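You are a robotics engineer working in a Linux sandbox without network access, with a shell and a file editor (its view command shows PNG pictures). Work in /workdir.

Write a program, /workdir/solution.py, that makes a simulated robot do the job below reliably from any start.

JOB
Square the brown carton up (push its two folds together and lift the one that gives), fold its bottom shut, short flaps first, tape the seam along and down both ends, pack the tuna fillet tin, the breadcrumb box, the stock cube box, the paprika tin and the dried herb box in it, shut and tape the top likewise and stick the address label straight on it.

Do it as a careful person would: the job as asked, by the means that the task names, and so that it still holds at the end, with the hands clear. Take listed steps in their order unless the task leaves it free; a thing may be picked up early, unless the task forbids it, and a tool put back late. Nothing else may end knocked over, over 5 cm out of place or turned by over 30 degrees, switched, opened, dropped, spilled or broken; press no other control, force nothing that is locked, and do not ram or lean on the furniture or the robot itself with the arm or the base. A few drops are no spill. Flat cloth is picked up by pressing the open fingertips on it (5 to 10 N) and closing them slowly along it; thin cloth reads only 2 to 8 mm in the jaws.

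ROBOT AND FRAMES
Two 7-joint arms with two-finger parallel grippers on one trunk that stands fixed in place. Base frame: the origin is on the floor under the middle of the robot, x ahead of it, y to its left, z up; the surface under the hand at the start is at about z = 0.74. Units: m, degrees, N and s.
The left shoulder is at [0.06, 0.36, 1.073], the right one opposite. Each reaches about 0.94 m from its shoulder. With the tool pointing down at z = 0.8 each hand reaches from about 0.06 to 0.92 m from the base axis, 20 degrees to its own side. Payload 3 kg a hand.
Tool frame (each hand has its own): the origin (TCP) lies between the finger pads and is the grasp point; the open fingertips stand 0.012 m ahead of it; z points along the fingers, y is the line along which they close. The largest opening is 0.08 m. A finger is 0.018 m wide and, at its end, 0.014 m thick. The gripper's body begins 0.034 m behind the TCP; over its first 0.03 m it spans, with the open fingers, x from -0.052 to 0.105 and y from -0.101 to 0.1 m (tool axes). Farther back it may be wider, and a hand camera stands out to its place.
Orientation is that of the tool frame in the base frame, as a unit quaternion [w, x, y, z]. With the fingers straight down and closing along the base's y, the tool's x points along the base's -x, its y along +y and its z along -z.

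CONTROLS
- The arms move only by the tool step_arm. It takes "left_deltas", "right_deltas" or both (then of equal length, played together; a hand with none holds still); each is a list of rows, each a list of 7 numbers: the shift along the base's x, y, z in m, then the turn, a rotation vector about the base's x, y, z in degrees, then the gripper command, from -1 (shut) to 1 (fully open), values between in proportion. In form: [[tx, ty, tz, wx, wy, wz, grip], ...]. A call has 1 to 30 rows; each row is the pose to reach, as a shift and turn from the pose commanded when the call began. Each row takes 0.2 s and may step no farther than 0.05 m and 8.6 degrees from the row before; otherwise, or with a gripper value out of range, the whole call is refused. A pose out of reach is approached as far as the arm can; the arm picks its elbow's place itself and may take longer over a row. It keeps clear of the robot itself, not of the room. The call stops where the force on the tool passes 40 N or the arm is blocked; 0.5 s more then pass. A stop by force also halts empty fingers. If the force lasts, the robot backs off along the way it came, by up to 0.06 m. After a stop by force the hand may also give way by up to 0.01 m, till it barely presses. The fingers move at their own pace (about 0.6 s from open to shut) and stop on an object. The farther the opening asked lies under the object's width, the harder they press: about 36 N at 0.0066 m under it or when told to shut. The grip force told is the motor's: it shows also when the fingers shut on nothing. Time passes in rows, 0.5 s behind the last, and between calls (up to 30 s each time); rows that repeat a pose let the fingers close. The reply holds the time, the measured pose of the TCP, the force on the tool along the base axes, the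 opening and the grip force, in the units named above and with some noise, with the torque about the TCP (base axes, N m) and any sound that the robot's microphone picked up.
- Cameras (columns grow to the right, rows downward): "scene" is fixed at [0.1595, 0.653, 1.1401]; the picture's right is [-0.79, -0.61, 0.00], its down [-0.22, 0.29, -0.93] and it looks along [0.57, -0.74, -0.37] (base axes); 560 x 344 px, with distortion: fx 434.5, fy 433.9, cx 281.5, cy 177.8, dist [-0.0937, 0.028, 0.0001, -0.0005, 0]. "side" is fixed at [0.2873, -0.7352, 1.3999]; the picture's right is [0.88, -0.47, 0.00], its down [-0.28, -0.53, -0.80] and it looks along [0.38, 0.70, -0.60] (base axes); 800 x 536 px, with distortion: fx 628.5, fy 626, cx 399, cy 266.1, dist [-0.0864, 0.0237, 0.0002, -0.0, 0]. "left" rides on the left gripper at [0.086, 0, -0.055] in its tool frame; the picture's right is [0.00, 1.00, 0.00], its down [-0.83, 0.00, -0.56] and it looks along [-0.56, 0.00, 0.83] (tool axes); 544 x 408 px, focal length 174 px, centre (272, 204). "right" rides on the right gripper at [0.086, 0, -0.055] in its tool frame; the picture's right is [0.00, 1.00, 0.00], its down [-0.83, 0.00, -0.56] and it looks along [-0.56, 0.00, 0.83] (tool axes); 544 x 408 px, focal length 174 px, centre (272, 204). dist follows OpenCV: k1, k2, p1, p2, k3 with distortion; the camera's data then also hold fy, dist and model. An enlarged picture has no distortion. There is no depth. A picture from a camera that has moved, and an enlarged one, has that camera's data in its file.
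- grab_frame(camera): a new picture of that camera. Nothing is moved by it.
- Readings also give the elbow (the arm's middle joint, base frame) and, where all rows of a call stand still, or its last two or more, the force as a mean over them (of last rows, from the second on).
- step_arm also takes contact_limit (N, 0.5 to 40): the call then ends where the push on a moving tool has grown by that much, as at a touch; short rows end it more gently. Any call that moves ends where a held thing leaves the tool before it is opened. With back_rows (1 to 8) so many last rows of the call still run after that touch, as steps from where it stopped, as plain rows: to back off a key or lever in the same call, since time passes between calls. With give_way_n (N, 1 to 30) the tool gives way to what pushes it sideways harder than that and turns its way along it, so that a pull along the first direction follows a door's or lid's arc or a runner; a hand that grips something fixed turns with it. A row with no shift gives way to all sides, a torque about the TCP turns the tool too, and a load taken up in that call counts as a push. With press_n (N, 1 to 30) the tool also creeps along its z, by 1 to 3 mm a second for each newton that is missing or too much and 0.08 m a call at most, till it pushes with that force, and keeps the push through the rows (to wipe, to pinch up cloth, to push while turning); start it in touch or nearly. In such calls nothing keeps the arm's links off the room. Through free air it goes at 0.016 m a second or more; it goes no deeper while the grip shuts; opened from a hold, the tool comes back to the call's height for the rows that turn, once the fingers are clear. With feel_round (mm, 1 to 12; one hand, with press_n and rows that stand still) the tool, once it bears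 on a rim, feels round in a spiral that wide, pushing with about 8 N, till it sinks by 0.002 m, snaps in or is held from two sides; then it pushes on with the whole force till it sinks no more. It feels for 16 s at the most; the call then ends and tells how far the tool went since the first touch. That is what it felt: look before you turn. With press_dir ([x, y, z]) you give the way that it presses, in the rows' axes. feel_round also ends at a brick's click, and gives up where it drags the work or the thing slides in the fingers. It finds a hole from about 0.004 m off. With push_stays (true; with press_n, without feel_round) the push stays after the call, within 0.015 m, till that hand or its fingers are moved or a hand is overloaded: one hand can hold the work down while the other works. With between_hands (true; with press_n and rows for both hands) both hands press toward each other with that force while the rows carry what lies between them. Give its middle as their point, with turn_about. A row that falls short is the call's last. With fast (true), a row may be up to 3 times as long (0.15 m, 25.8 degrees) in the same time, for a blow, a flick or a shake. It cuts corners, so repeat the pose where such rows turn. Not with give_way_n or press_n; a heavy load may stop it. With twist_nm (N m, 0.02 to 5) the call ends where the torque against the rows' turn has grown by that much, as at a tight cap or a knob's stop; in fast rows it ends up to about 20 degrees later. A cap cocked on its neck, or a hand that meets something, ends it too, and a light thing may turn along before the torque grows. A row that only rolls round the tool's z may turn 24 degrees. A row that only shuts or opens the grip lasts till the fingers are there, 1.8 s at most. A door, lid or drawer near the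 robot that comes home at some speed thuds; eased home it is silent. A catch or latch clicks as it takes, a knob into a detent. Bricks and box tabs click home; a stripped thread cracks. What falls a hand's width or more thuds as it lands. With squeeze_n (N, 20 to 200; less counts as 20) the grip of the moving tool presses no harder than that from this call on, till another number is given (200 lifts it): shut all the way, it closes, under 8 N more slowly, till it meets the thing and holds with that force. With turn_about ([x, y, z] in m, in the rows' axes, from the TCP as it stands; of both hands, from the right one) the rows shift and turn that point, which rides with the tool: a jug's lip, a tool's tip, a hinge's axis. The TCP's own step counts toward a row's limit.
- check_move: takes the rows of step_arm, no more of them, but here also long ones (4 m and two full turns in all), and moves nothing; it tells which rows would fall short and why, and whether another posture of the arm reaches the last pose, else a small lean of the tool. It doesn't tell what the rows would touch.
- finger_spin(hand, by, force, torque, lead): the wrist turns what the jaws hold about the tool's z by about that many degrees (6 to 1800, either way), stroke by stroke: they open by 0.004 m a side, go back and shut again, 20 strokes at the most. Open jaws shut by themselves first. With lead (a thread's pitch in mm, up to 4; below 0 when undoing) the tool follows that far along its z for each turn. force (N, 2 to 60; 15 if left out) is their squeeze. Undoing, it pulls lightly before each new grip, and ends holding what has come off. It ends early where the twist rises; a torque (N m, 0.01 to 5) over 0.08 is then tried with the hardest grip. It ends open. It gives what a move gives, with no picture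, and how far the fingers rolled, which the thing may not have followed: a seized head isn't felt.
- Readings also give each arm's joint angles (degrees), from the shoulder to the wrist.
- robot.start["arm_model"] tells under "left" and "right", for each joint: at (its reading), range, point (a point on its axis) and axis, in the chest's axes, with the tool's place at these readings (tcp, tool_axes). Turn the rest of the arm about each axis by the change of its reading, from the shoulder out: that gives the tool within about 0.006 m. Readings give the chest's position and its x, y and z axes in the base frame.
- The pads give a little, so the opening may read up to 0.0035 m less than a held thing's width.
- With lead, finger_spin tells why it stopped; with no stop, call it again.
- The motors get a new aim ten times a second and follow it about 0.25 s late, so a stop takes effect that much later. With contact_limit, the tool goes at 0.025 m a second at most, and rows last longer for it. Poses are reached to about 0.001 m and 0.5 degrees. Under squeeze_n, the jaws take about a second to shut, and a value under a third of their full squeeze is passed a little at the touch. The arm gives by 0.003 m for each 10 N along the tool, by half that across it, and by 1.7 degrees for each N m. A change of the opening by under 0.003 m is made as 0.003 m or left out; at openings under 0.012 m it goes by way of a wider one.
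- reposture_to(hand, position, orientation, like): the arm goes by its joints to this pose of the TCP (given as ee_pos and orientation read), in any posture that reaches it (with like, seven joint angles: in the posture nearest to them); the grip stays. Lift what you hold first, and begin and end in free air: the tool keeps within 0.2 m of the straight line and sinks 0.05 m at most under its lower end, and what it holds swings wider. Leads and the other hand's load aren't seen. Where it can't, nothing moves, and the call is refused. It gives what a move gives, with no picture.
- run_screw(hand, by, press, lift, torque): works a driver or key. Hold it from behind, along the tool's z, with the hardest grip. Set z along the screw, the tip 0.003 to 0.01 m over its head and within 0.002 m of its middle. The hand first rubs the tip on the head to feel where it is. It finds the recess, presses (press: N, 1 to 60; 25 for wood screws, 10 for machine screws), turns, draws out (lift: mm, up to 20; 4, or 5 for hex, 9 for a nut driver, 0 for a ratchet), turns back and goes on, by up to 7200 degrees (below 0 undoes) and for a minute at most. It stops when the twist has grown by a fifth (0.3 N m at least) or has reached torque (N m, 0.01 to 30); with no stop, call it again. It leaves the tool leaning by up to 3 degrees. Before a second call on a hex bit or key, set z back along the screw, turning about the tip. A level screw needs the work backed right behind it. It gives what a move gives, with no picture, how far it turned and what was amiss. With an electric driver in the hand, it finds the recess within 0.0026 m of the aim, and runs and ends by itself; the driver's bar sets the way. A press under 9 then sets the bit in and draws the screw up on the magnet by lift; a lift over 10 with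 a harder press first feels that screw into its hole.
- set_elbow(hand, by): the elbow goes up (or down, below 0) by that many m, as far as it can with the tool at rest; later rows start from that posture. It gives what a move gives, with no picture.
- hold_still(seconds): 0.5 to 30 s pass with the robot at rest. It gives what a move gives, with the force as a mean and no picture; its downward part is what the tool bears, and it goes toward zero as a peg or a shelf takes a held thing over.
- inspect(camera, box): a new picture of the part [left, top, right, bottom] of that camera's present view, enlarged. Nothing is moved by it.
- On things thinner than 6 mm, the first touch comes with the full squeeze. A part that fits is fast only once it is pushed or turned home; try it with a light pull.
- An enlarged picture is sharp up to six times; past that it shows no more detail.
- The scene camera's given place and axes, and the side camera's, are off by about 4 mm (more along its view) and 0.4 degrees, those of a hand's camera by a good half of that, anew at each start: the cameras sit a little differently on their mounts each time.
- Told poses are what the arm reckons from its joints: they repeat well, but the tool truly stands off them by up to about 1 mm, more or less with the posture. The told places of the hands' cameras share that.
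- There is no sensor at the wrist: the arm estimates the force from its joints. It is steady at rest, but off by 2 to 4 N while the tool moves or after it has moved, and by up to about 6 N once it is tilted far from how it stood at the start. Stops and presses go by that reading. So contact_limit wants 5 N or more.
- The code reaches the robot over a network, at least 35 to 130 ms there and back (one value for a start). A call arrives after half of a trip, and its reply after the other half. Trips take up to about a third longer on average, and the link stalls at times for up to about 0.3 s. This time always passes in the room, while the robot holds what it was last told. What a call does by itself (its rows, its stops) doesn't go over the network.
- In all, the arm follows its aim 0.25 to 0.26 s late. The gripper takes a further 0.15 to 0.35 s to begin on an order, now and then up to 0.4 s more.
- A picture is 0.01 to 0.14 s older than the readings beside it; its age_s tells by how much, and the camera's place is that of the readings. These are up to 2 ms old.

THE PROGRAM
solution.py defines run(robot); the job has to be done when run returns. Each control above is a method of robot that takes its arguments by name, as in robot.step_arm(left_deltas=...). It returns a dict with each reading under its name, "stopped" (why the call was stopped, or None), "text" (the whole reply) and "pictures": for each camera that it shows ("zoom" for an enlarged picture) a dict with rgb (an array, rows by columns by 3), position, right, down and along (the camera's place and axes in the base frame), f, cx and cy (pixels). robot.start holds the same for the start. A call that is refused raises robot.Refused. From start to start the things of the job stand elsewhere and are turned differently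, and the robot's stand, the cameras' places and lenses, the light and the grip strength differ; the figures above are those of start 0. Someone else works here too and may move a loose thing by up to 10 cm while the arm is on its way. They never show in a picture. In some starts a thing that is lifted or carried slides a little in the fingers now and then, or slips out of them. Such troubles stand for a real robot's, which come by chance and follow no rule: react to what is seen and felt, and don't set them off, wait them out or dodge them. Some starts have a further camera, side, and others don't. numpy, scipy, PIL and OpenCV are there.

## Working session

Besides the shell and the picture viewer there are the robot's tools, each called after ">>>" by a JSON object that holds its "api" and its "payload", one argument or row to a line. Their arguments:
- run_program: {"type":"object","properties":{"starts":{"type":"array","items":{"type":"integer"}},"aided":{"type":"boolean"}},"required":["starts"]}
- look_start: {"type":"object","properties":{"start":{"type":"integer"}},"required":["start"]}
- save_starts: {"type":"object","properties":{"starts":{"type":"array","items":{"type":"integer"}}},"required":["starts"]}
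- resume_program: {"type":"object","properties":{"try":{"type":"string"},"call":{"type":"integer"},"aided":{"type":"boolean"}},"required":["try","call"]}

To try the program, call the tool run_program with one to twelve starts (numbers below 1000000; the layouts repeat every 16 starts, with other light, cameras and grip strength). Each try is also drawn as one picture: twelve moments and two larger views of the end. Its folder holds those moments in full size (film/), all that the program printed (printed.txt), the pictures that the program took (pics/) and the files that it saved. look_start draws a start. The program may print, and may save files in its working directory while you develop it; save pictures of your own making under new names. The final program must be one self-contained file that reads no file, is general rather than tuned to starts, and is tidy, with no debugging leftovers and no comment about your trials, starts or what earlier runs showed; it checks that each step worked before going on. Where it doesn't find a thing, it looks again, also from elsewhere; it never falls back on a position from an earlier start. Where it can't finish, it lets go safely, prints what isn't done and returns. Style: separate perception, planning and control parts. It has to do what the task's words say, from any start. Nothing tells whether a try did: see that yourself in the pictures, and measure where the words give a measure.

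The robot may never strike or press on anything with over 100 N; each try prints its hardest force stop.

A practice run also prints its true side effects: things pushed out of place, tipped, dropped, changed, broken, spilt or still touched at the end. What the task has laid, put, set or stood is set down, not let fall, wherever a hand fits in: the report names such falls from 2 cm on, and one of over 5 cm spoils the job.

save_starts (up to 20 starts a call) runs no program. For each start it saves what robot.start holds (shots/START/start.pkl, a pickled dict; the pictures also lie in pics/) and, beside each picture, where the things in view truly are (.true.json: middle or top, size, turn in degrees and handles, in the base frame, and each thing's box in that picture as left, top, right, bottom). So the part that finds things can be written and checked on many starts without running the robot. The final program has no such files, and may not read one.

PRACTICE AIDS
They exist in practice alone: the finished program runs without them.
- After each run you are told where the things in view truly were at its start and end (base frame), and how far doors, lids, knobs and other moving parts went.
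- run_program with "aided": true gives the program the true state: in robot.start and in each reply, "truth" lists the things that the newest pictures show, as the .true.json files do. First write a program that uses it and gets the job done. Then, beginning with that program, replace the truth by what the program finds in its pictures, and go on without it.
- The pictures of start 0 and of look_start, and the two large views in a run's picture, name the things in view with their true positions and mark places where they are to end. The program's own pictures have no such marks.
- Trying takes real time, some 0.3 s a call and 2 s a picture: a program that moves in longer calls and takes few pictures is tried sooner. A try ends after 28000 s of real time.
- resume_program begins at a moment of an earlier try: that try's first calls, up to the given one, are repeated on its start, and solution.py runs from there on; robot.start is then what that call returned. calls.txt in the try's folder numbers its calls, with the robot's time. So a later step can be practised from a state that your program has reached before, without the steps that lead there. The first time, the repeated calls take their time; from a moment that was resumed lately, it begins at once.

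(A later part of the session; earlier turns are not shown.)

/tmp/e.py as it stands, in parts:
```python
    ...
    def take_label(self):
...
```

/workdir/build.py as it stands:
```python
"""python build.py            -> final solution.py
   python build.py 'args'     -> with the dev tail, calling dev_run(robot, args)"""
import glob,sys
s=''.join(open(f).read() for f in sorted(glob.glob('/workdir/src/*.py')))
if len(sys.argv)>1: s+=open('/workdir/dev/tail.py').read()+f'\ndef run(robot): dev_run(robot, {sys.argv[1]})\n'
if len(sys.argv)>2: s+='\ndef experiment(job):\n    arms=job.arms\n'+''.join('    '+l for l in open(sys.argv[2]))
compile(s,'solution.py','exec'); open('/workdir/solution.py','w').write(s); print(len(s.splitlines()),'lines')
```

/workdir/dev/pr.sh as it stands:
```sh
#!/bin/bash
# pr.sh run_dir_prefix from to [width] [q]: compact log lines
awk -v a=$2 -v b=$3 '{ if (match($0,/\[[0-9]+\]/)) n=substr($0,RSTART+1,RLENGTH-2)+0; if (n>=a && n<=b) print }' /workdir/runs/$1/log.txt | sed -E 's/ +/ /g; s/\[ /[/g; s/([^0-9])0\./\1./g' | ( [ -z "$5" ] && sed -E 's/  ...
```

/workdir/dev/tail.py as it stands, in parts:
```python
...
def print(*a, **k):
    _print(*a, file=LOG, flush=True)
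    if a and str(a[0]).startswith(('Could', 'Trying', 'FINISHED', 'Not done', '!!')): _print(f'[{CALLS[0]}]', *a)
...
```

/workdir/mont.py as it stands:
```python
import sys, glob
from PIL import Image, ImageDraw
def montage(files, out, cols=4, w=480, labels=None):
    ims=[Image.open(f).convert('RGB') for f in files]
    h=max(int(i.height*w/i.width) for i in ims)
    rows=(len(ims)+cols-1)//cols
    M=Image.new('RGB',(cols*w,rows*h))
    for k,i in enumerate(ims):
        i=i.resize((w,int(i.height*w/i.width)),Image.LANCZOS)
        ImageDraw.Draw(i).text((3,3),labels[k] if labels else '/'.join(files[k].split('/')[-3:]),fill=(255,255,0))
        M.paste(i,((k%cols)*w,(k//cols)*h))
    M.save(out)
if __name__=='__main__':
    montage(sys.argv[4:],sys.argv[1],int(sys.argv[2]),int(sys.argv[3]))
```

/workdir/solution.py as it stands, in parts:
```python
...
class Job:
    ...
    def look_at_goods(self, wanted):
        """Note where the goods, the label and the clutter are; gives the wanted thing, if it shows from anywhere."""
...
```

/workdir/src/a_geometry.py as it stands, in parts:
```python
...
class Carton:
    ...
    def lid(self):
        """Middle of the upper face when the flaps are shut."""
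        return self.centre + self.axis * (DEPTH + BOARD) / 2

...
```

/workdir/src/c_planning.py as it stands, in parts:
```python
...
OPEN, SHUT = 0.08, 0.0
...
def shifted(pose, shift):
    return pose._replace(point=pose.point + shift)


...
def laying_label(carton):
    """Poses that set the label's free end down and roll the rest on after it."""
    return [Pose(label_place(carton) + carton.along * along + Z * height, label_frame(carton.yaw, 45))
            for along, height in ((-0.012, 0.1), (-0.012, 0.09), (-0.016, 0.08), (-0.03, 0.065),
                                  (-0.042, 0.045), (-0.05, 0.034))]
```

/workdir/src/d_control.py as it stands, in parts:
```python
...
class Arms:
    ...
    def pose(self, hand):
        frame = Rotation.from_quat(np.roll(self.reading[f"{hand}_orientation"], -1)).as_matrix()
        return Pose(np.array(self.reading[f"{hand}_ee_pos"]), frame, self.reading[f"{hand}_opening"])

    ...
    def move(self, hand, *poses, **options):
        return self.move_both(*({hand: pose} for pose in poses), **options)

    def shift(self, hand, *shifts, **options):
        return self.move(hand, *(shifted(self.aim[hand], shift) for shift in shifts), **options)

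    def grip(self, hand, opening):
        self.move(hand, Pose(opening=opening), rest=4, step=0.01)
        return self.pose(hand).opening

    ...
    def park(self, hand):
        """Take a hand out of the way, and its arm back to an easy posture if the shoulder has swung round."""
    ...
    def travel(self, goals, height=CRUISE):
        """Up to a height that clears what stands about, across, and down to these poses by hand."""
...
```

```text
truly, at the start (base frame, m): brown carton middle [0.71, -0.24, 0.744], turned -57.0 degrees; tuna fillet tin middle [0.567, 0.155, 0.753], turned 94.0 degrees; brown carton inside top [0.677, -0.262, 0.82], turned -57.0 degrees; breadcrumb box middle [0.68, 0.085, 0.756], turned -113.0 degrees; stock cube box middle [0.661, -0.015, 0.752], turned 171.0 degrees; paprika tin middle [0.803, 0.175, 0.755], turned 84.0 degrees; dried herb box middle [0.556, 0.008, 0.753], turned 7.0 degrees; address label middle [0.785, 0.039, 0.815], turned -101.0 degrees; slim hot pepper tuna can middle [0.605, 0.263, 0.768], turned -65.0 degrees; slim sweet corn tuna can middle [0.688, 0.263, 0.768], turned -65.0 degrees; brown carton front bottom flap middle [0.639, -0.286, 0.744], turned to 0.0 degrees (shut 90.0, open 0.0); brown carton back bottom flap middle [0.72, -0.412, 0.753], turned to 0.0 degrees (shut 90.0, open 0.0); brown carton left bottom flap middle [0.624, -0.254, 0.75], turned to 0.0 degrees (shut 90.0, open 0.0); label feeder middle [0.81, 0.034, 0.777], turned -101.0 degrees; slim sweet pepper tuna can middle [0.771, 0.263, 0.768], turned -125.0 degrees; brown carton right bottom flap middle [0.743, -0.439, 0.746], turned to -0.0 degrees (shut 90.0, open 0.0)
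truly, at the end (base frame, m): brown carton middle [0.636, -0.211, 0.789], turned 1.0 degrees; tuna fillet tin middle [0.69, -0.289, 0.763], turned 1.0 degrees; brown carton inside top [0.637, -0.287, 0.75], turned 1.0 degrees; breadcrumb box middle [0.586, -0.29, 0.766], turned 0.0 degrees; stock cube box middle [0.636, -0.34, 0.757], turned -179.0 degrees; paprika tin middle [0.644, -0.3, 0.793], turned 91.0 degrees; dried herb box middle [0.635, -0.238, 0.758], turned 1.0 degrees; address label middle [0.635, -0.262, 0.837], turned -90.0 degrees; stepped side middle [0.735, 0.51, 0.835], turned 0.0 degrees; stepped side middle [0.735, 0.465, 0.835], turned 0.0 degrees; red tape gun middle [0.788, -0.631, 0.769], turned 24.0 degrees; red plug middle [0.576, -0.775, 0.746], turned -90.0 degrees; header sign middle [0.735, 0.42, 0.778], turned -180.0 degrees; panel rest middle [0.735, 0.465, 0.75], turned -90.0 degrees; brown carton back top flap middle [0.634, -0.326, 0.835], turned to 90.0 degrees (shut 90.0, open 0.0); brown carton back wall middle [0.635, -0.364, 0.789], turned to 89.0 degrees (shut 90.0, open 0.0)
truly, parts that move: brown carton front bottom flap turns from 90 (shut) to 0 (open) degrees: 0 at the start, -88.7 to 90.3 on the way, 90 at the end; brown carton back bottom flap turns from 90 (shut) to 0 (open) degrees: 0 at the start, -88.1 to 90.3 on the way, 90 at the end; brown carton left bottom flap turns from 90 (shut) to 0 (open) degrees: 0 at the start, 0 to 120.8 on the way, 89.7 at the end; brown carton right bottom flap turns from 90 (shut) to 0 (open) degrees: -0 at the start, -0 to 120.6 on the way, 89.7 at the end; brown carton left wall turns from 90 (shut) to 0 (open) degrees: 2 at the start, 2 to 135 on the way, 91 at the end; brown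 carton left top flap turns from 90 (shut) to 0 (open) degrees: 0 at the start, 0 to 119.9 on the way, 90 at the end; brown carton front top flap turns from 90 (shut) to 0 (open) degrees: 0 at the start, -162.8 to 90.3 on the way, 90.3 at the end; brown carton back wall turns from 90 (shut) to 0 (open) degrees: 178 at the start, 45 to 178 on the way, 89 at the end
[493] FINISHED 493

start 131: the program ran to its end; ended at 1077 s after 507 calls; force stops 0; side effects: none; picture: runs/088_start131/film.png
truly, at the start (base frame, m): brown carton middle [0.683, -0.232, 0.744], turned -100.0 degrees; tuna fillet tin middle [0.588, 0.155, 0.753], turned 34.0 degrees; brown carton inside top [0.644, -0.225, 0.82], turned -100.0 degrees; breadcrumb box middle [0.712, 0.149, 0.756], turned -67.0 degrees; stock cube box middle [0.562, 0.043, 0.752], turned -84.0 degrees; paprika tin middle [0.717, 0.021, 0.755], turned -124.0 degrees; dried herb box middle [0.882, -0.127, 0.754], turned -59.0 degrees; address label middle [0.85, 0.066, 0.815], turned -77.0 degrees; brown carton back bottom flap middle [0.575, -0.365, 0.753], turned to 0.0 degrees (shut 90.0, open 0.0); brown carton right bottom flap middle [0.572, -0.401, 0.746], turned to -0.0 degrees (shut 90.0, open 0.0); brown carton front bottom flap middle [0.6, -0.218, 0.744], turned to 0.0 degrees (shut 90.0, open 0.0); slim hot pepper tuna can middle [0.605, 0.263, 0.768], turned -65.0 degrees; slim sweet corn tuna can middle [0.688, 0.263, 0.768], turned -65.0 degrees; brown carton left bottom flap middle [0.61, -0.184, 0.75], turned to 0.0 degrees (shut 90.0, open 0.0); brown carton back wall middle [0.657, -0.38, 0.753], turned to 178.0 degrees (shut 90.0, open 0.0); slim sweet pepper tuna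 can middle [0.771, 0.263, 0.768], turned -125.0 degrees
truly, at the end (base frame, m): brown carton middle [0.633, -0.213, 0.789], turned 0.0 degrees; tuna fillet tin middle [0.686, -0.289, 0.763], turned 0.0 degrees; brown carton inside top [0.633, -0.29, 0.75], turned 0.0 degrees; breadcrumb box middle [0.578, -0.289, 0.765], turned 0.0 degrees; stock cube box middle [0.634, -0.339, 0.757], turned 1.0 degrees; paprika tin middle [0.639, -0.299, 0.794], turned -90.0 degrees; dried herb box middle [0.633, -0.238, 0.758], turned 0.0 degrees; address label middle [0.632, -0.26, 0.837], turned -90.0 degrees; stepped side middle [0.735, 0.51, 0.835], turned 0.0 degrees; red tape gun middle [0.764, -0.636, 0.769], turned 18.0 degrees; stepped side middle [0.735, 0.465, 0.835], turned 0.0 degrees; red plug middle [0.576, -0.775, 0.746], turned -90.0 degrees; header sign middle [0.735, 0.42, 0.778], turned -180.0 degrees; panel rest middle [0.735, 0.465, 0.75], turned -90.0 degrees; brown carton back top flap middle [0.635, -0.328, 0.835], turned to 90.0 degrees (shut 90.0, open 0.0); brown carton back wall middle [0.635, -0.366, 0.789], turned to 90.5 degrees (shut 90.0, open 0.0)
truly, parts that move: brown carton back bottom flap turns from 90 (shut) to 0 (open) degrees: 0 at the start, -87.3 to 90.3 on the way, 90 at the end; brown carton right bottom flap turns from 90 (shut) to 0 (open) degrees: -0 at the start, -0 to 120.3 on the way, 89.7 at the end; brown carton front bottom flap turns from 90 (shut) to 0 (open) degrees: 0 at the start, -88.8 to 90.3 on the way, 90 at the end; brown carton left bottom flap turns from 90 (shut) to 0 (open) degrees: 0 at the start, 0 to 120.8 on the way, 89.7 at the end; brown carton back wall turns from 90 (shut) to 0 (open) degrees: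 178 at the start, 45 to 178 on the way, 90.5 at the end; brown carton right wall turns from 90 (shut) to 0 (open) degrees: 2 at the start, 2 to 135 on the way, 89.5 at the end; brown carton left wall turns from 90 (shut) to 0 (open) degrees: 2 at the start, 2 to 89.5 on the way, 89.5 at the end; brown carton right top flap turns from 90 (shut) to 0 (open) degrees: -0 at the start, -4.5 to 120.4 on the way, 89.9 at the end
[507] FINISHED 507

start 132: the program ran to its end; ended at 1025 s after 488 calls; force stops 0; side effects: none; picture: runs/088_start132/film.png
truly, at the start (base frame, m): brown carton middle [0.693, -0.178, 0.744], turned -62.0 degrees; tuna fillet tin middle [0.589, 0.153, 0.753], turned 93.0 degrees; brown carton inside top [0.658, -0.196, 0.82], turned -62.0 degrees; breadcrumb box middle [0.671, 0.191, 0.756], turned -101.0 degrees; stock cube box middle [0.557, 0.036, 0.752], turned -88.0 degrees; paprika tin middle [0.644, 0.052, 0.755], turned -87.0 degrees; dried herb box middle [0.724, 0.049, 0.753], turned -106.0 degrees; address label middle [0.852, 0.086, 0.815], turned -68.0 degrees; brown carton back bottom flap middle [0.69, -0.349, 0.753], turned to 0.0 degrees (shut 90.0, open 0.0); slim hot pepper tuna can middle [0.605, 0.313, 0.768], turned -65.0 degrees; brown carton right bottom flap middle [0.71, -0.379, 0.746], turned to -0.0 degrees (shut 90.0, open 0.0); brown carton front bottom flap middle [0.619, -0.217, 0.744], turned to 0.0 degrees (shut 90.0, open 0.0); brown carton left bottom flap middle [0.606, -0.184, 0.75], turned to 0.0 degrees (shut 90.0, open 0.0); brown carton back wall middle [0.764, -0.31, 0.753], turned to 178.0 degrees (shut 90.0, open 0.0); slim sweet corn tuna can middle [0.688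, 0.313, 0.768], turned -65.0 degrees; brown carton right wall middle [0.78, -0.341, 0.746], turned to 2.0 degrees (shut 90.0, open 0.0)
truly, at the end (base frame, m): brown carton middle [0.633, -0.168, 0.789], turned 1.0 degrees; tuna fillet tin middle [0.683, -0.243, 0.763], turned 1.0 degrees; brown carton inside top [0.635, -0.244, 0.75], turned 1.0 degrees; breadcrumb box middle [0.574, -0.246, 0.765], turned 1.0 degrees; stock cube box middle [0.632, -0.295, 0.757], turned 1.0 degrees; paprika tin middle [0.635, -0.256, 0.794], turned -89.0 degrees; dried herb box middle [0.63, -0.194, 0.758], turned -179.0 degrees; address label middle [0.634, -0.214, 0.837], turned -89.0 degrees; stepped side middle [0.735, 0.56, 0.835], turned 0.0 degrees; stepped side middle [0.735, 0.515, 0.835], turned 0.0 degrees; red tape gun middle [0.717, -0.577, 0.769], turned 17.0 degrees; header sign middle [0.735, 0.47, 0.778], turned -180.0 degrees; red plug middle [0.575, -0.725, 0.746], turned -90.0 degrees; panel rest middle [0.735, 0.515, 0.75], turned -90.0 degrees; video lamp middle [0.815, -0.785, 0.842], turned -90.0 degrees; red lead middle [0.678, -0.795, 0.743]
truly, parts that move: brown carton back bottom flap turns from 90 (shut) to 0 (open) degrees: 0 at the start, -86.8 to 90.3 on the way, 90 at the end; brown carton right bottom flap turns from 90 (shut) to 0 (open) degrees: -0 at the start, -0 to 119.4 on the way, 89.7 at the end; brown carton front bottom flap turns from 90 (shut) to 0 (open) degrees: 0 at the start, -88.8 to 90.3 on the way, 90 at the end; brown carton left bottom flap turns from 90 (shut) to 0 (open) degrees: 0 at the start, 0 to 118.3 on the way, 89.7 at the end; brown carton back wall turns from 90 (shut) to 0 (open) degrees: 178 at the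 start, 45 to 178 on the way, 87.7 at the end; brown carton right wall turns from 90 (shut) to 0 (open) degrees: 2 at the start, 2 to 135 on the way, 92.3 at the end; brown carton left wall turns from 90 (shut) to 0 (open) degrees: 2 at the start, 2 to 135 on the way, 92.3 at the end; brown carton left top flap turns from 90 (shut) to 0 (open) degrees: 0 at the start, 0 to 120.2 on the way, 89.9 at the end
[301] Trying again: stopped in row 5 (right hand): the held thing left the tool; the commanded pose is now the measured one.
[488] FINISHED 488

start 133: the program ran to its end; ended at 989 s after 468 calls; force stops 0; side effects: none; picture: runs/088_start133/film.png
truly, at the start (base frame, m): brown carton middle [0.621, -0.209, 0.744], turned -83.0 degrees; tuna fillet tin middle [0.585, 0.136, 0.753], turned -82.0 degrees; brown carton inside top [0.582, -0.214, 0.82], turned -83.0 degrees; breadcrumb box middle [0.678, 0.098, 0.756], turned -71.0 degrees; stock cube box middle [0.554, 0.002, 0.752], turned 50.0 degrees; paprika tin middle [0.643, -0.012, 0.755], turned 77.0 degrees; dried herb box middle [0.71, -0.005, 0.753], turned -88.0 degrees; address label middle [0.796, 0.097, 0.815], turned -109.0 degrees; slim sweet corn tuna can middle [0.688, 0.263, 0.768], turned -65.0 degrees; slim hot pepper tuna can middle [0.605, 0.263, 0.768], turned -65.0 degrees; label feeder middle [0.821, 0.089, 0.777], turned -109.0 degrees; slim sweet pepper tuna can middle [0.771, 0.263, 0.768], turned -125.0 degrees; slim sweet pepper tuna can middle [0.688, 0.345, 0.768], turned -45.0 degrees; slim sweet corn tuna can middle [0.605, 0.345, 0.768], turned -125.0 degrees; brown carton front bottom flap middle [0.538, -0.219, 0.744], turned to 0.0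 degrees (shut 90.0, open 0.0); brown carton left bottom flap middle [0.537, -0.184, 0.75], turned to 0.0 degrees (shut 90.0, open 0.0)
truly, at the end (base frame, m): brown carton middle [0.628, -0.215, 0.789], turned 1.0 degrees; tuna fillet tin middle [0.684, -0.292, 0.763], turned 1.0 degrees; brown carton inside top [0.63, -0.292, 0.75], turned 1.0 degrees; breadcrumb box middle [0.573, -0.293, 0.765], turned 1.0 degrees; stock cube box middle [0.63, -0.345, 0.757], turned 0.0 degrees; paprika tin middle [0.634, -0.302, 0.794], turned 91.0 degrees; dried herb box middle [0.629, -0.241, 0.758], turned -179.0 degrees; address label middle [0.63, -0.263, 0.837], turned -89.0 degrees; red tape gun middle [0.691, -0.615, 0.769], turned 11.0 degrees; stepped side middle [0.735, 0.51, 0.835], turned 0.0 degrees; stepped side middle [0.735, 0.465, 0.835], turned 0.0 degrees; header sign middle [0.735, 0.42, 0.778], turned -180.0 degrees; red plug middle [0.576, -0.775, 0.746], turned -90.0 degrees; panel rest middle [0.735, 0.465, 0.75], turned -90.0 degrees; brown carton back top flap middle [0.631, -0.33, 0.835], turned to 90.0 degrees (shut 90.0, open 0.0); brown carton back wall middle [0.631, -0.369, 0.789], turned to 90.2 degrees (shut 90.0, open 0.0)
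truly, parts that move: brown carton front bottom flap turns from 90 (shut) to 0 (open) degrees: 0 at the start, -88.4 to 90.3 on the way, 90 at the end; brown carton left bottom flap turns from 90 (shut) to 0 (open) degrees: 0 at the start, 0 to 120.1 on the way, 89.7 at the end; brown carton back wall turns from 90 (shut) to 0 (open) degrees: 178 at the start, 45 to 178 on the way, 90.2 at the end; brown carton back bottom flap turns from 90 (shut) to 0 (open) degrees: 0 at the start, -87.6 to 90.3 on the way, 90 at the end; brown carton right wall turns from 90 (shut) to 0 (open) degrees: 2 at the start, 2 to 135 on the way, 89.8 at the end; brown carton right bottom flap turns from 90 (shut) to 0 (open) degrees: -0 at the start, -0 to 119.9 on the way, 89.7 at the end; brown carton back top flap turns from 90 (shut) to 0 (open) degrees: 0 at the start, -164.9 to 90.3 on the way, 90 at the end; brown carton left wall turns from 90 (shut) to 0 (open) degrees: 2 at the start, 2 to 90 on the way, 89.8 at the end
[468] FINISHED 468

start 134: the program ran to its end; ended at 1079 s after 514 calls; force stops 0; side effects: none; picture: runs/088_start134/film.png
truly, at the start (base frame, m): brown carton middle [0.659, -0.234, 0.744], turned -106.0 degrees; tuna fillet tin middle [0.569, 0.104, 0.753], turned -80.0 degrees; brown carton inside top [0.621, -0.224, 0.82], turned -106.0 degrees; breadcrumb box middle [0.697, 0.167, 0.756], turned -19.0 degrees; stock cube box middle [0.537, -0.009, 0.752], turned -64.0 degrees; paprika tin middle [0.761, -0.068, 0.757], turned -178.0 degrees; dried herb box middle [0.68, 0.047, 0.753], turned 168.0 degrees; address label middle [0.83, 0.069, 0.815], turned -78.0 degrees; slim hot pepper tuna can middle [0.605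, 0.263, 0.768], turned -65.0 degrees; brown carton back bottom flap middle [0.538, -0.356, 0.753], turned to 0.0 degrees (shut 90.0, open 0.0); brown carton right bottom flap middle [0.532, -0.391, 0.746], turned to -0.0 degrees (shut 90.0, open 0.0); brown carton front bottom flap middle [0.578, -0.212, 0.744], turned to 0.0 degrees (shut 90.0, open 0.0); slim sweet corn tuna can middle [0.688, 0.263, 0.768], turned -65.0 degrees; brown carton left bottom flap middle [0.591, -0.179, 0.75], turned to 0.0 degrees (shut 90.0, open 0.0); slim sweet corn tuna can middle [0.605, 0.345, 0.768], turned -125.0 degrees; brown carton back wall middle [0.619, -0.379, 0.753], turned to 178.0 degrees (shut 90.0, open 0.0)
truly, at the end (base frame, m): brown carton middle [0.636, -0.215, 0.789], turned 2.0 degrees; tuna fillet tin middle [0.689, -0.291, 0.763], turned -178.0 degrees; brown carton inside top [0.639, -0.292, 0.75], turned 2.0 degrees; breadcrumb box middle [0.58, -0.295, 0.765], turned -178.0 degrees; stock cube box middle [0.636, -0.343, 0.757], turned 3.0 degrees; paprika tin middle [0.641, -0.303, 0.794], turned -88.0 degrees; dried herb box middle [0.634, -0.241, 0.758], turned -177.0 degrees; address label middle [0.634, -0.263, 0.837], turned -88.0 degrees; stepped side middle [0.735, 0.51, 0.835], turned 0.0 degrees; red tape gun middle [0.739, -0.615, 0.769], turned 7.0 degrees; stepped side middle [0.735, 0.465, 0.835], turned 0.0 degrees; red plug middle [0.576, -0.775, 0.746], turned -90.0 degrees; header sign middle [0.735, 0.42, 0.778], turned -180.0 degrees; brown carton back top flap middle [0.634, -0.331, 0.835], turned to 90.0 degrees (shut 90.0, open 0.0); panel rest middle [0.735, 0.465, 0.75], turned -90.0 degrees; brown carton back wall middle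 [0.635, -0.369, 0.789], turned to 87.7 degrees (shut 90.0, open 0.0)
truly, parts that move: brown carton back bottom flap turns from 90 (shut) to 0 (open) degrees: 0 at the start, -86.3 to 90.3 on the way, 90 at the end; brown carton right bottom flap turns from 90 (shut) to 0 (open) degrees: -0 at the start, -0 to 119.1 on the way, 89.7 at the end; brown carton front bottom flap turns from 90 (shut) to 0 (open) degrees: 0 at the start, -89 to 90.3 on the way, 90 at the end; brown carton left bottom flap turns from 90 (shut) to 0 (open) degrees: 0 at the start, 0 to 118.6 on the way, 89.7 at the end; brown carton back wall turns from 90 (shut) to 0 (open) degrees: 178 at the start, 45 to 178 on the way, 87.7 at the end; brown carton left wall turns from 90 (shut) to 0 (open) degrees: 2 at the start, 2 to 92.4 on the way, 92.3 at the end; brown carton right wall turns from 90 (shut) to 0 (open) degrees: 2 at the start, 2 to 135 on the way, 92.3 at the end; brown carton back top flap turns from 90 (shut) to 0 (open) degrees: 0 at the start, -161.2 to 90.3 on the way, 90 at the end
[514] FINISHED 514

start 135: the program ran to its end; ended at 1094 s after 550 calls; force stops 0; side effects: none; picture: runs/088_start135/film.png
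truly, at the start (base frame, m): brown carton middle [0.701, -0.222, 0.744], turned -92.0 degrees; tuna fillet tin middle [0.568, 0.157, 0.753], turned -89.0 degrees; brown carton inside top [0.661, -0.22, 0.82], turned -92.0 degrees; breadcrumb box middle [0.674, 0.133, 0.756], turned -71.0 degrees; stock cube box middle [0.582, 0.056, 0.752], turned -86.0 degrees; paprika tin middle [0.662, 0.028, 0.755], turned -92.0 degrees; dried herb box middle [0.76, -0.01, 0.753], turned -92.0 degrees; address label middle [0.853, 0.043, 0.815], turned -111.0 degrees; brown carton back bottom flap middle [0.611, -0.369, 0.753], turned to 0.0 degrees (shut 90.0, open 0.0); slim hot pepper tuna can middle [0.605, 0.263, 0.768], turned -65.0 degrees; brown carton front bottom flap middle [0.617, -0.219, 0.744], turned to 0.0 degrees (shut 90.0, open 0.0); slim sweet corn tuna can middle [0.688, 0.263, 0.768], turned -65.0 degrees; brown carton left bottom flap middle [0.622, -0.184, 0.75], turned to 0.0 degrees (shut 90.0, open 0.0); brown carton right bottom flap middle [0.614, -0.404, 0.746], turned to -0.0 degrees (shut 90.0, open 0.0); slim sweet corn tuna can middle [0.605, 0.345, 0.768], turned -125.0 degrees; slim sweet pepper tuna can middle [0.688, 0.345, 0.768], turned -45.0 degrees
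truly, at the end (base frame, m): brown carton middle [0.631, -0.217, 0.789], turned 1.0 degrees; tuna fillet tin middle [0.686, -0.291, 0.763], turned -178.0 degrees; brown carton inside top [0.632, -0.294, 0.75], turned 1.0 degrees; breadcrumb box middle [0.576, -0.294, 0.765], turned 1.0 degrees; stock cube box middle [0.633, -0.344, 0.757], turned -179.0 degrees; paprika tin middle [0.636, -0.302, 0.794], turned -89.0 degrees; dried herb box middle [0.631, -0.241, 0.758], turned -178.0 degrees; address label middle [0.634, -0.263, 0.837], turned -89.0 degrees; stepped side middle [0.735, 0.51, 0.835], turned 0.0 degrees; stepped side middle [0.735, 0.465, 0.835], turned 0.0 degrees; red tape gun middle [0.773, -0.634, 0.769], turned 5.0 degrees; red plug middle [0.575, -0.775, 0.746], turned -90.0 degrees; header sign middle [0.735, 0.42, 0.778], turned -180.0 degrees; brown carton back top flap middle [0.633, -0.332, 0.835], turned to 90.0 degrees (shut 90.0, open 0.0); panel rest middle [0.735, 0.465, 0.75], turned -90.0 degrees; brown carton back wall middle [0.634, -0.371, 0.789], turned to 90.2 degrees (shut 90.0, open 0.0)
truly, parts that move: brown carton back bottom flap turns from 90 (shut) to 0 (open) degrees: 0 at the start, -86.5 to 90.3 on the way, 90 at the end; brown carton front bottom flap turns from 90 (shut) to 0 (open) degrees: 0 at the start, -88.2 to 90.3 on the way, 90 at the end; brown carton left bottom flap turns from 90 (shut) to 0 (open) degrees: 0 at the start, 0 to 118.2 on the way, 89.7 at the end; brown carton right bottom flap turns from 90 (shut) to 0 (open) degrees: -0 at the start, -0 to 119.6 on the way, 89.7 at the end; brown carton back wall turns from 90 (shut) to 0 (open) degrees: 178 at the start, 45 to 178 on the way, 90.2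 at the end; brown carton right wall turns from 90 (shut) to 0 (open) degrees: 2 at the start, 2 to 135 on the way, 89.8 at the end; brown carton left wall turns from 90 (shut) to 0 (open) degrees: 2 at the start, 2 to 90 on the way, 89.8 at the end; brown carton left top flap turns from 90 (shut) to 0 (open) degrees: 0 at the start, 0 to 121.2 on the way, 89.9 at the end
[159] Trying again: the tape does not take.
[550] FINISHED 550
```

```bash
cd /workdir; dev/pr.sh 088_start129 432 491 130; ls runs/088_start129/pics | grep png | tail -14 | tr '\n' ' '
```

```text
 [432] looks_taped R p[.526 -.285 .928] F[0 -1 2] o80 g0 
 end_is_taped [433] True
 [434] looks_taped R p[.724 -.289 .986] F[-1 -1 0] o80 g0 
 [435] looks_taped R p[.753 -.291 .927] F[0 0 -1] o80 g0 
 end_is_taped [436] True
 [437] looks_taped R p[.64 -.62 1.081] F[1 0 0] o80 g0 
== 14 lay the label on the carton [437] t=908.6 real 1426
 [438] search L p[.68 .069 1.051] F[0 0 0] o80 g0 
 [440] take_label L p[.717 .153 .889] F[2 -2 -3] o25 g0 
 [441] take_label L p[.754 .138 .829] F[1 2 -1] o25 g0 
 [442] take_label L p[.79 .122 .829] F[-1 2 -3] o25 g0 
 [443] take_label L p[.791 .121 .834] F[2 0 8] o0 g36 
 [444] take_label L p[.699 .161 .929] F[5 -1 0] o0 g35 
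 [445] lay_label L p[.609 -.26 .977] F[4 0 0] o0 g36 
 [446] lay_label L p[.588 -.26 .871] F[5 -1 -1] o0 g35 
 [447] lay_label L p[.589 -.261 .871] F[1 0 0] o12 g0 
 [448] lay_label L p[.558 -.261 .871] F[4 1 -1] o12 g0 
 [449] lay_label L p[.499 -.262 .921] F[3 0 -2] o12 g0 
 [450] label_on_lid L p[.64 .619 1.081] F[1 -1 0] o12 g0 
 [451] label_on_lid L p[.64 .62 1.08] F[2 2 -1] o12 g0 
 [452] label_on_lid R p[.639 -.287 1.05 ] F[-1 0 0] o80 g0 
 [454] label_on_lid R p[.589 -.288 1.05 ] F[0 -1 0] o80 g0 
Could not lay the label on the carton: the label does not lie on the carton.
 [456] let_go R p[.64 -.62 1.08] F[-1 0 0] o80 g0 
 [457] locate L p[.639 -.119 1.11 ] F[0 3 0] o80 g0 R p[.639 -.458 1.11 ] F[1 -1 0] o80 g0 
 [460] locate L p[.639 -.019 1.11 ] F[2 -1 -1] o80 g0 
 LOCATE [460] seen (.6373,-.2885) yaw 1.2 skew 87.9 flaps [90 90 90 90] s.85 | true None
 [461] label_on_lid L p[.64 .62 1.08] F[0 1 -3] o80 g0 
 [462] label_on_lid R p[.637 -.288 1.05 ] F[0 0 0] o80 g0 
 [464] label_on_lid R p[.587 -.288 1.05 ] F[0 0 0] o80 g0 
 [466] lay_label R p[.64 -.62 1.08] F[-1 -1 -1] o80 g0 
 [467] search L p[.68 .07 1.051] F[1 1 -2] o80 g0 
 [469] search L p[.62 -.001 1.05 ] F[2 1 -2] o80 g0 
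 [471] search L p[.68 .2 1.05] F[1 -2 0] o80 g0 
 [473] search L p[.56 .17 1.05] F[1 -1 -1] o80 g0 
 [475] lay_label L p[.607 -.26 .977] F[3 1 -2] o0 g35 
 [476] lay_label L p[.587 -.26 .871] F[4 0 0] o0 g35 
 [477] lay_label L p[.587 -.26 .871] F[3 0 0] o12 g0 
 [478] lay_label L p[.557 -.26 .871] F[4 2 0] o12 g0 
 [479] lay_label L p[.497 -.261 .921] F[3 1 -4] o12 g0 
 [480] label_on_lid L p[.64 .62 1.08] F[0 1 -1] o12 g0 
 [481] label_on_lid R p[.637 -.288 1.05 ] F[1 -1 -1] o80 g0 
== 15 press the label down [482] t=1021.0 real 1580
 [483] press_label R p[.677 -.257 .859] F[0 0 -1] o30 g0 
 [484] press_label R p[.677 -.257 .849] F[-2 0 4] o30 g0 
 [485] press_label R p[.637 -.258 .859] F[0 0 0] o30 g0 
 [486] press_label R p[.636 -.258 .849] F[-2 1 6] o30 g0 
 [487] press_label R p[.596 -.259 .859] F[-1 -1 1] o30 g0 
 [488] press_label R p[.597 -.259 .849] F[-2 -1 7] o30 g0 
 [489] label_on_lid R p[.637 -.288 1.05 ] F[0 0 1] o80 g0 
 [491] let_go R p[.64 -.62 1.08] F[1 -1 0] o80 g0 
FINISHED 491

488_zoom.png 491_zoom.png 506_zoom.png 508_zoom.png 511_zoom.png 512_zoom.png 516_zoom.png 518_zoom.png 522_zoom.png 524_zoom.png 526_zoom.png 528_zoom.png 536_zoom.png 544_zoom.png 
```

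```bash
cd /workdir; dev/pr.sh 088_start124 394 412 150; echo; dev/pr.sh 088_start135 128 166 130
```

```text
 [394] put L p[.553 -.022 .765] F[-2 2 1] o35 g33 
 [395] put L p[.553 -.022 .765] F[0 0 0] o46 g0 
 [396] put L p[.553 -.022 .874] F[0 -1 -1] o46 g0 
 [397] search L p[.68 .021 1.049] F[-1 0 0] o80 g0 
 [399] look_closely L p[.64 .621 1.079] F[-3 0 -1] o80 g0 
 [400] look_closely R p[.566 -.021 .874] F[0 -2 -1] o73 g0 
 [402] pick R p[.565 -.022 .816] F[1 -1 1] o73 g0 
 [403] pick R p[.565 -.023 .764] F[-1 -1 0] o73 g0 
 [404] pick R p[.565 -.023 .765] F[0 -1 3] o58 g33 stopped in row 1 (right hand): the force on the tool passed its limit at 40 N (the reading
Trying again: stopped in row 1 (right hand): the force on the tool passed its limit at 40 N (the readings are from after the stop); the commanded pose
 [405] put R p[.565 -.022 .9 ] F[0 -2 -1] o58 g33 
 [406] put R p[.565 -.021 .78 ] F[0 0 0] o58 g33 
 [407] put R p[.565 -.022 .766] F[1 -2 2] o58 g33 
 [408] put R p[.565 -.022 .765] F[0 -2 1] o70 g0 
 [409] put R p[.565 -.022 .875] F[1 -1 -1] o70 g0 
 [410] locate L p[.642 -.142 1.11 ] F[-3 0 0] o80 g0 R p[.643 -.481 1.11 ] F[-1 -2 0] o80 g0 

 [128] roll R p[.659 -.319 1.096] F[4 -1 8] o22 g22 heard: rip 
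 [129] roll R p[.647 -.319 1.096] F[7 1 7] o22 g22 
 [130] roll R p[.636 -.319 1.096] F[7 0 8] o22 g22 heard: rip 
 [131] roll R p[.624 -.32 1.096] F[7 -2 7] o22 g22 
 [132] roll R p[.612 -.32 1.096] F[5 -1 8] o22 g22 heard: rip 
 [133] lay_tape L p[.565 -.211 .968] F[-1 -1 1] o60 g0 
 [134] lay_tape L p[.654 -.263 .929] F[-1 1 1] o60 g0 
 [135] lay_tape L p[.653 -.264 .925] F[-5 1 14] o60 g0 
 [136] roll R p[.585 -.32 1.091] F[5 -1 7] o22 g22 heard: rip 
 [137] roll R p[.558 -.319 1.085] F[5 -2 7] o22 g22 
 [138] roll R p[.532 -.32 1.078] F[4 -2 4] o22 g22 heard: rip 
 [139] roll R p[.506 -.319 1.07 ] F[5 0 4] o22 g23 heard: rip 
 [140] roll R p[.482 -.32 1.06 ] F[4 -2 2] o22 g22 
 [141] roll R p[.47 -.32 1.06] F[4 -1 2] o22 g22 heard: rip 
 [142] roll R p[.459 -.32 1.06 ] F[5 -2 5] o22 g22 heard: rip 
 [143] roll R p[.447 -.32 1.06 ] F[5 -2 4] o22 g22 
 [144] roll R p[.435 -.32 1.06 ] F[5 -1 4] o22 g22 heard: rip 
 [145] roll R p[.424 -.32 1.06 ] F[3 -2 6] o22 g21 heard: rip 
 [146] roll R p[.413 -.319 1.06 ] F[4 -1 6] o22 g21 
 [147] roll R p[.379 -.32 1.034] F[3 0 1] o22 g22 
 [148] roll R p[.387 -.32 1.033] F[4 0 -1] o22 g22 
 [149] roll R p[.389 -.319 1.033] F[4 0 -1] o22 g22 
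 [150] roll R p[.391 -.319 1.033] F[4 0 0] o22 g22 
 [151] roll R p[.394 -.32 1.033] F[4 0 0] o22 g22 
 [152] roll R p[.395 -.32 1.033] F[2 -1 0] o22 g22 
 [153] roll R p[.397 -.32 1.033] F[1 -1 1] o22 g22 
 [154] roll R p[.398 -.32 1.033] F[0 -1 1] o22 g22 heard: rip 
 [155] roll R p[.4 -.32 1.009] F[1 -1 -1] o22 g22 
 [156] roll R p[.4 -.32 1.008] F[0 -1 0] o22 g22 
 [157] roll R p[.402 -.32 1.008] F[-1 -1 0] o23 g22 
 [158] roll R p[.404 -.32 1.009] F[-1 0 -1] o23 g22 
 [159] roll R p[.406 -.32 1.008] F[-1 0 -1] o23 g22 
Trying again: the tape does not take.
 [160] withdraw_gun R p[.396 -.484 1.02 ] F[5 0 -2] o23 g22 heard: snap 
 find_seat [161] [-3.846 -.007 . ]
 [162] skim R p[.606 -.549 .864] F[-1 -1 -2] o22 g22 
 [163] skim R p[.609 -.55 .79 ] F[1 0 -2] o22 g21 
 find_seat [164] [2.429 -.001 .002]
 [165] skim R p[.735 -.656 .795] F[0 0 -3] o22 g22 
 [166] put_gun_down R p[.736 -.656 .771] F[-1 2 4] o22 g22 
```

```bash
cd /workdir; P=runs/088_start129/pics; ls $P | grep png | tail -18 | tr '\n' ' '; python mont.py v/a.png 3 500 $P/491_zoom.png $P/506_zoom.png $P/508_zoom.png $P/516_zoom.png $P/536_zoom.png $P/544_zoom.png
```

```text
479_zoom.png 481_zoom.png 482_zoom.png 485_zoom.png 488_zoom.png 491_zoom.png 506_zoom.png 508_zoom.png 511_zoom.png 512_zoom.png 516_zoom.png 518_zoom.png 522_zoom.png 524_zoom.png 526_zoom.png 528_zoom.png 536_zoom.png 544_zoom.png 
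```

View /workdir/v/a.png

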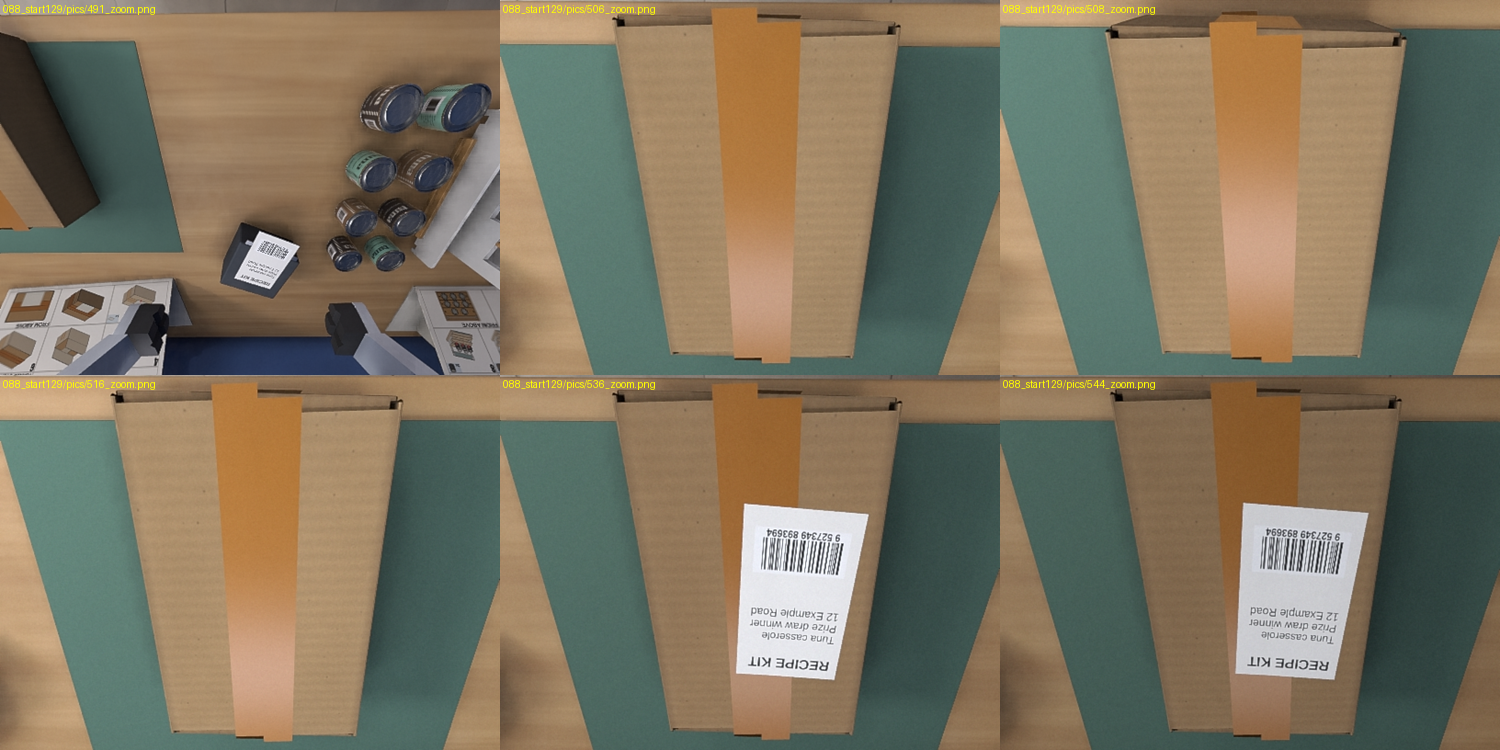

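```bash
cd /workdir; P=runs/088_start129/pics; python mont.py v/a.png 3 450 $P/511_zoom.png $P/522_zoom.png $P/528_zoom.png runs/088_start129/film/*1[01]*.png 2>&1 | tail -1; ls runs/088_start129/film; for r in 082_start97 085_start113; do grep -A12 "== 14" runs/$r/log.txt | sed -E 's/ +/ /g; s/ q[-0-9,]+//' | cut -c1-100; done
```

```text
00_0s.png
01_41s.png
02_80s.png
03_119s.png
04_181s.png
05_257s.png
06_327s.png
07_464s.png
08_643s.png
09_798s.png
10_935s.png
11_1036s.png
== 14 lay the label on the carton [466] t=957.5 real 971
 [467] search L p[0.68 0.072 1.05 ] F[1 0 1] o80 g0 
 [469] lay_label L p[0.718 0.155 0.889] F[0 0 4] o25 g0 
 [470] lay_label L p[0.754 0.139 0.829] F[1 0 4] o25 g0 
 [471] lay_label L p[0.79 0.124 0.829] F[ 0 -1 3] o25 g0 
 [472] lay_label L p[0.792 0.123 0.834] F[ 0 -2 12] o1 g22 
 [473] lay_label L p[0.699 0.163 0.929] F[ 0 -1 3] o0 g21 
 [474] lay_label L p[ 0.612 -0.263 0.977] F[ 1 -1 4] o0 g22 
 [475] lay_label L p[ 0.593 -0.264 0.871] F[2 0 4] o0 g21 
 [476] lay_label L p[ 0.592 -0.263 0.871] F[ 1 -2 4] o12 g0 
 [477] lay_label L p[ 0.562 -0.264 0.871] F[2 0 4] o12 g0 
 [478] lay_label L p[ 0.501 -0.265 0.921] F[ 1 -1 4] o12 g0 
 [479] label_on_lid L p[0.64 0.622 1.08 ] F[1 0 3] o12 g0 
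== 14 lay the label on the carton [520] t=1007.7 real 1189
 [521] search L p[0.679 0.069 1.05 ] F[1 2 0] o80 g0 
 [523] lay_label L p[0.718 0.152 0.888] F[-2 0 -3] o25 g0 
 [524] lay_label L p[0.755 0.136 0.829] F[-2 -4 -6] o25 g0 
 [525] lay_label L p[0.791 0.12 0.829] F[-2 -2 -4] o25 g0 
 [526] lay_label L p[0.793 0.12 0.833] F[ 2 -5 5] o1 g20 
 [527] lay_label L p[0.699 0.161 0.929] F[ 0 -1 -4] o0 g20 
 [528] lay_label L p[ 0.609 -0.264 0.976] F[-1 -1 -3] o0 g20 
 [529] lay_label L p[ 0.59 -0.264 0.871] F[ 0 1 -3] o0 g20 
 [530] lay_label L p[ 0.59 -0.264 0.871] F[-1 0 -4] o12 g0 
 [531] lay_label L p[ 0.559 -0.264 0.871] F[ 0 -2 -2] o12 g0 
 [532] lay_label L p[ 0.5 -0.263 0.921] F[ 1 -1 -5] o12 g0 
 [533] label_on_lid L p[0.639 0.62 1.081] F[ 1 1 -2] o12 g0 
```

View /workdir/v/a.png

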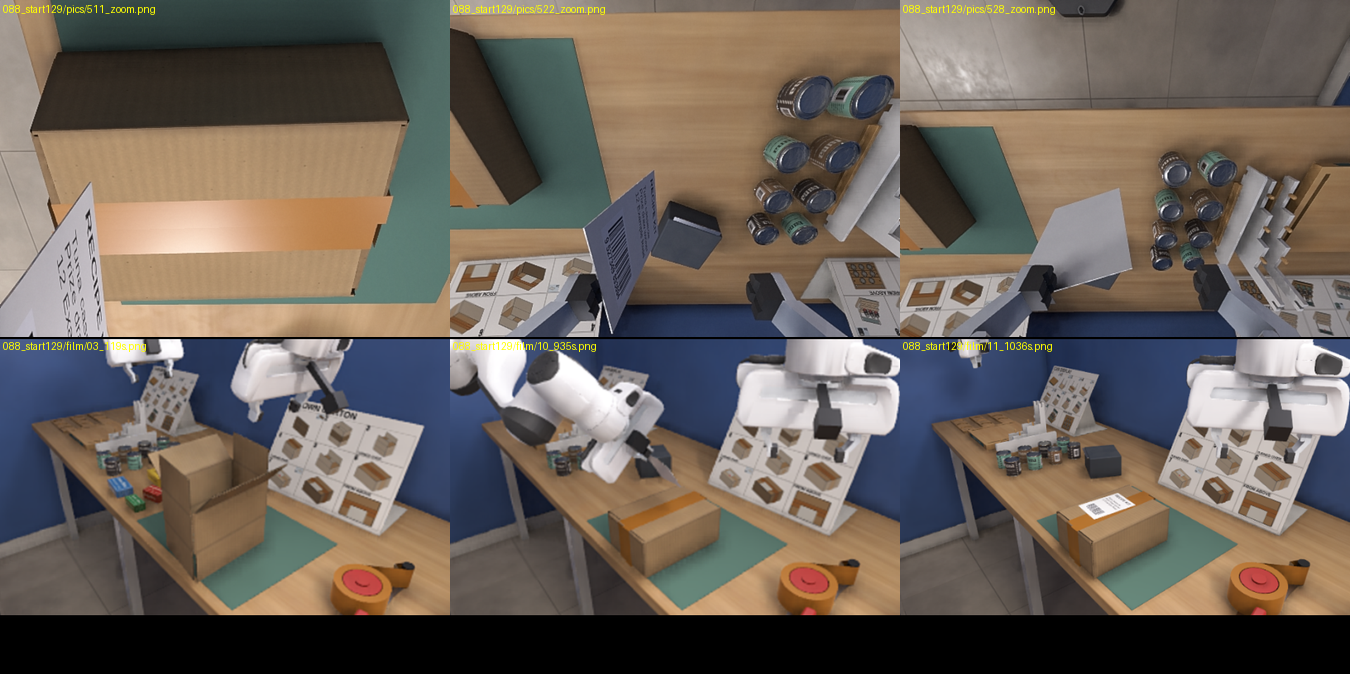

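```bash
cd /workdir; grep -n "" runs/088_start129/calls.txt | sed -n '486,494p' | cut -c1-140; head -3 runs/088_start129/calls.txt | cut -c1-200; wc -l runs/088_start129/calls.txt
```

```text
486:486 1027.5 s step_arm
487:487 1028.7 s step_arm
488:488 1030.3 s step_arm
489:489 1033.2 s step_arm
490:490 1033.3 s inspect
491:491 1036.2 s step_arm
1 1.6 s step_arm
2 1.7 s grab_frame
3 1.8 s grab_frame
491 runs/088_start129/calls.txt
```

```bash
cd /workdir; cat > /tmp/x_label.py <<'EOF'
def lab(tag):
    job.arms.robot.grab_frame(camera="side") if "side" in job.arms.robot.start["pictures"] or SIDECAM else job.arms.robot.grab_frame(camera="scene")
    t = TRUTH.get("address label")
    if not t:
        job.arms.robot.grab_frame(camera="left"); t = TRUTH.get("address label")
    p = arms.pose("left")
    print("!!", tag, t and (t["centre"], t["yaw"], t.get("tilt"), t.get("foot_top_z")), t and np.round((np.array(t["centre"]) - p.point) @ p.frame, 4), p.point)
SIDECAM = False
job.card = None
carton, path = job.carton, laying_label(job.carton)
arms.park("right")
job.look_at_goods("label"); print("!!", job.label, TRUTH.get("address label"))
job.take_label(); lab("taken")
arms.travel({"left": shifted(path[0], Z * 0.04 - carton.along * 0.018)._replace(opening=SHUT)}, carton.lid[2] + 0.15); lab("over")
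for p in path:
    arms.move("left", p, step=0.005); lab("path")
arms.grip("left", 0.012); lab("opened")
arms.shift("left", -carton.along * 0.015, step=0.003); lab("back15")
arms.shift("left", -carton.along * 0.015, step=0.003); lab("back30")
arms.shift("left", Z * 0.05 - carton.along * 0.06, step=0.01); lab("away")
EOF
python build.py 'first=99,setup=resumed("/workdir/runs/088_start129/state14.pkl")' /tmp/x_label.py
```

```text
2184 lines
```

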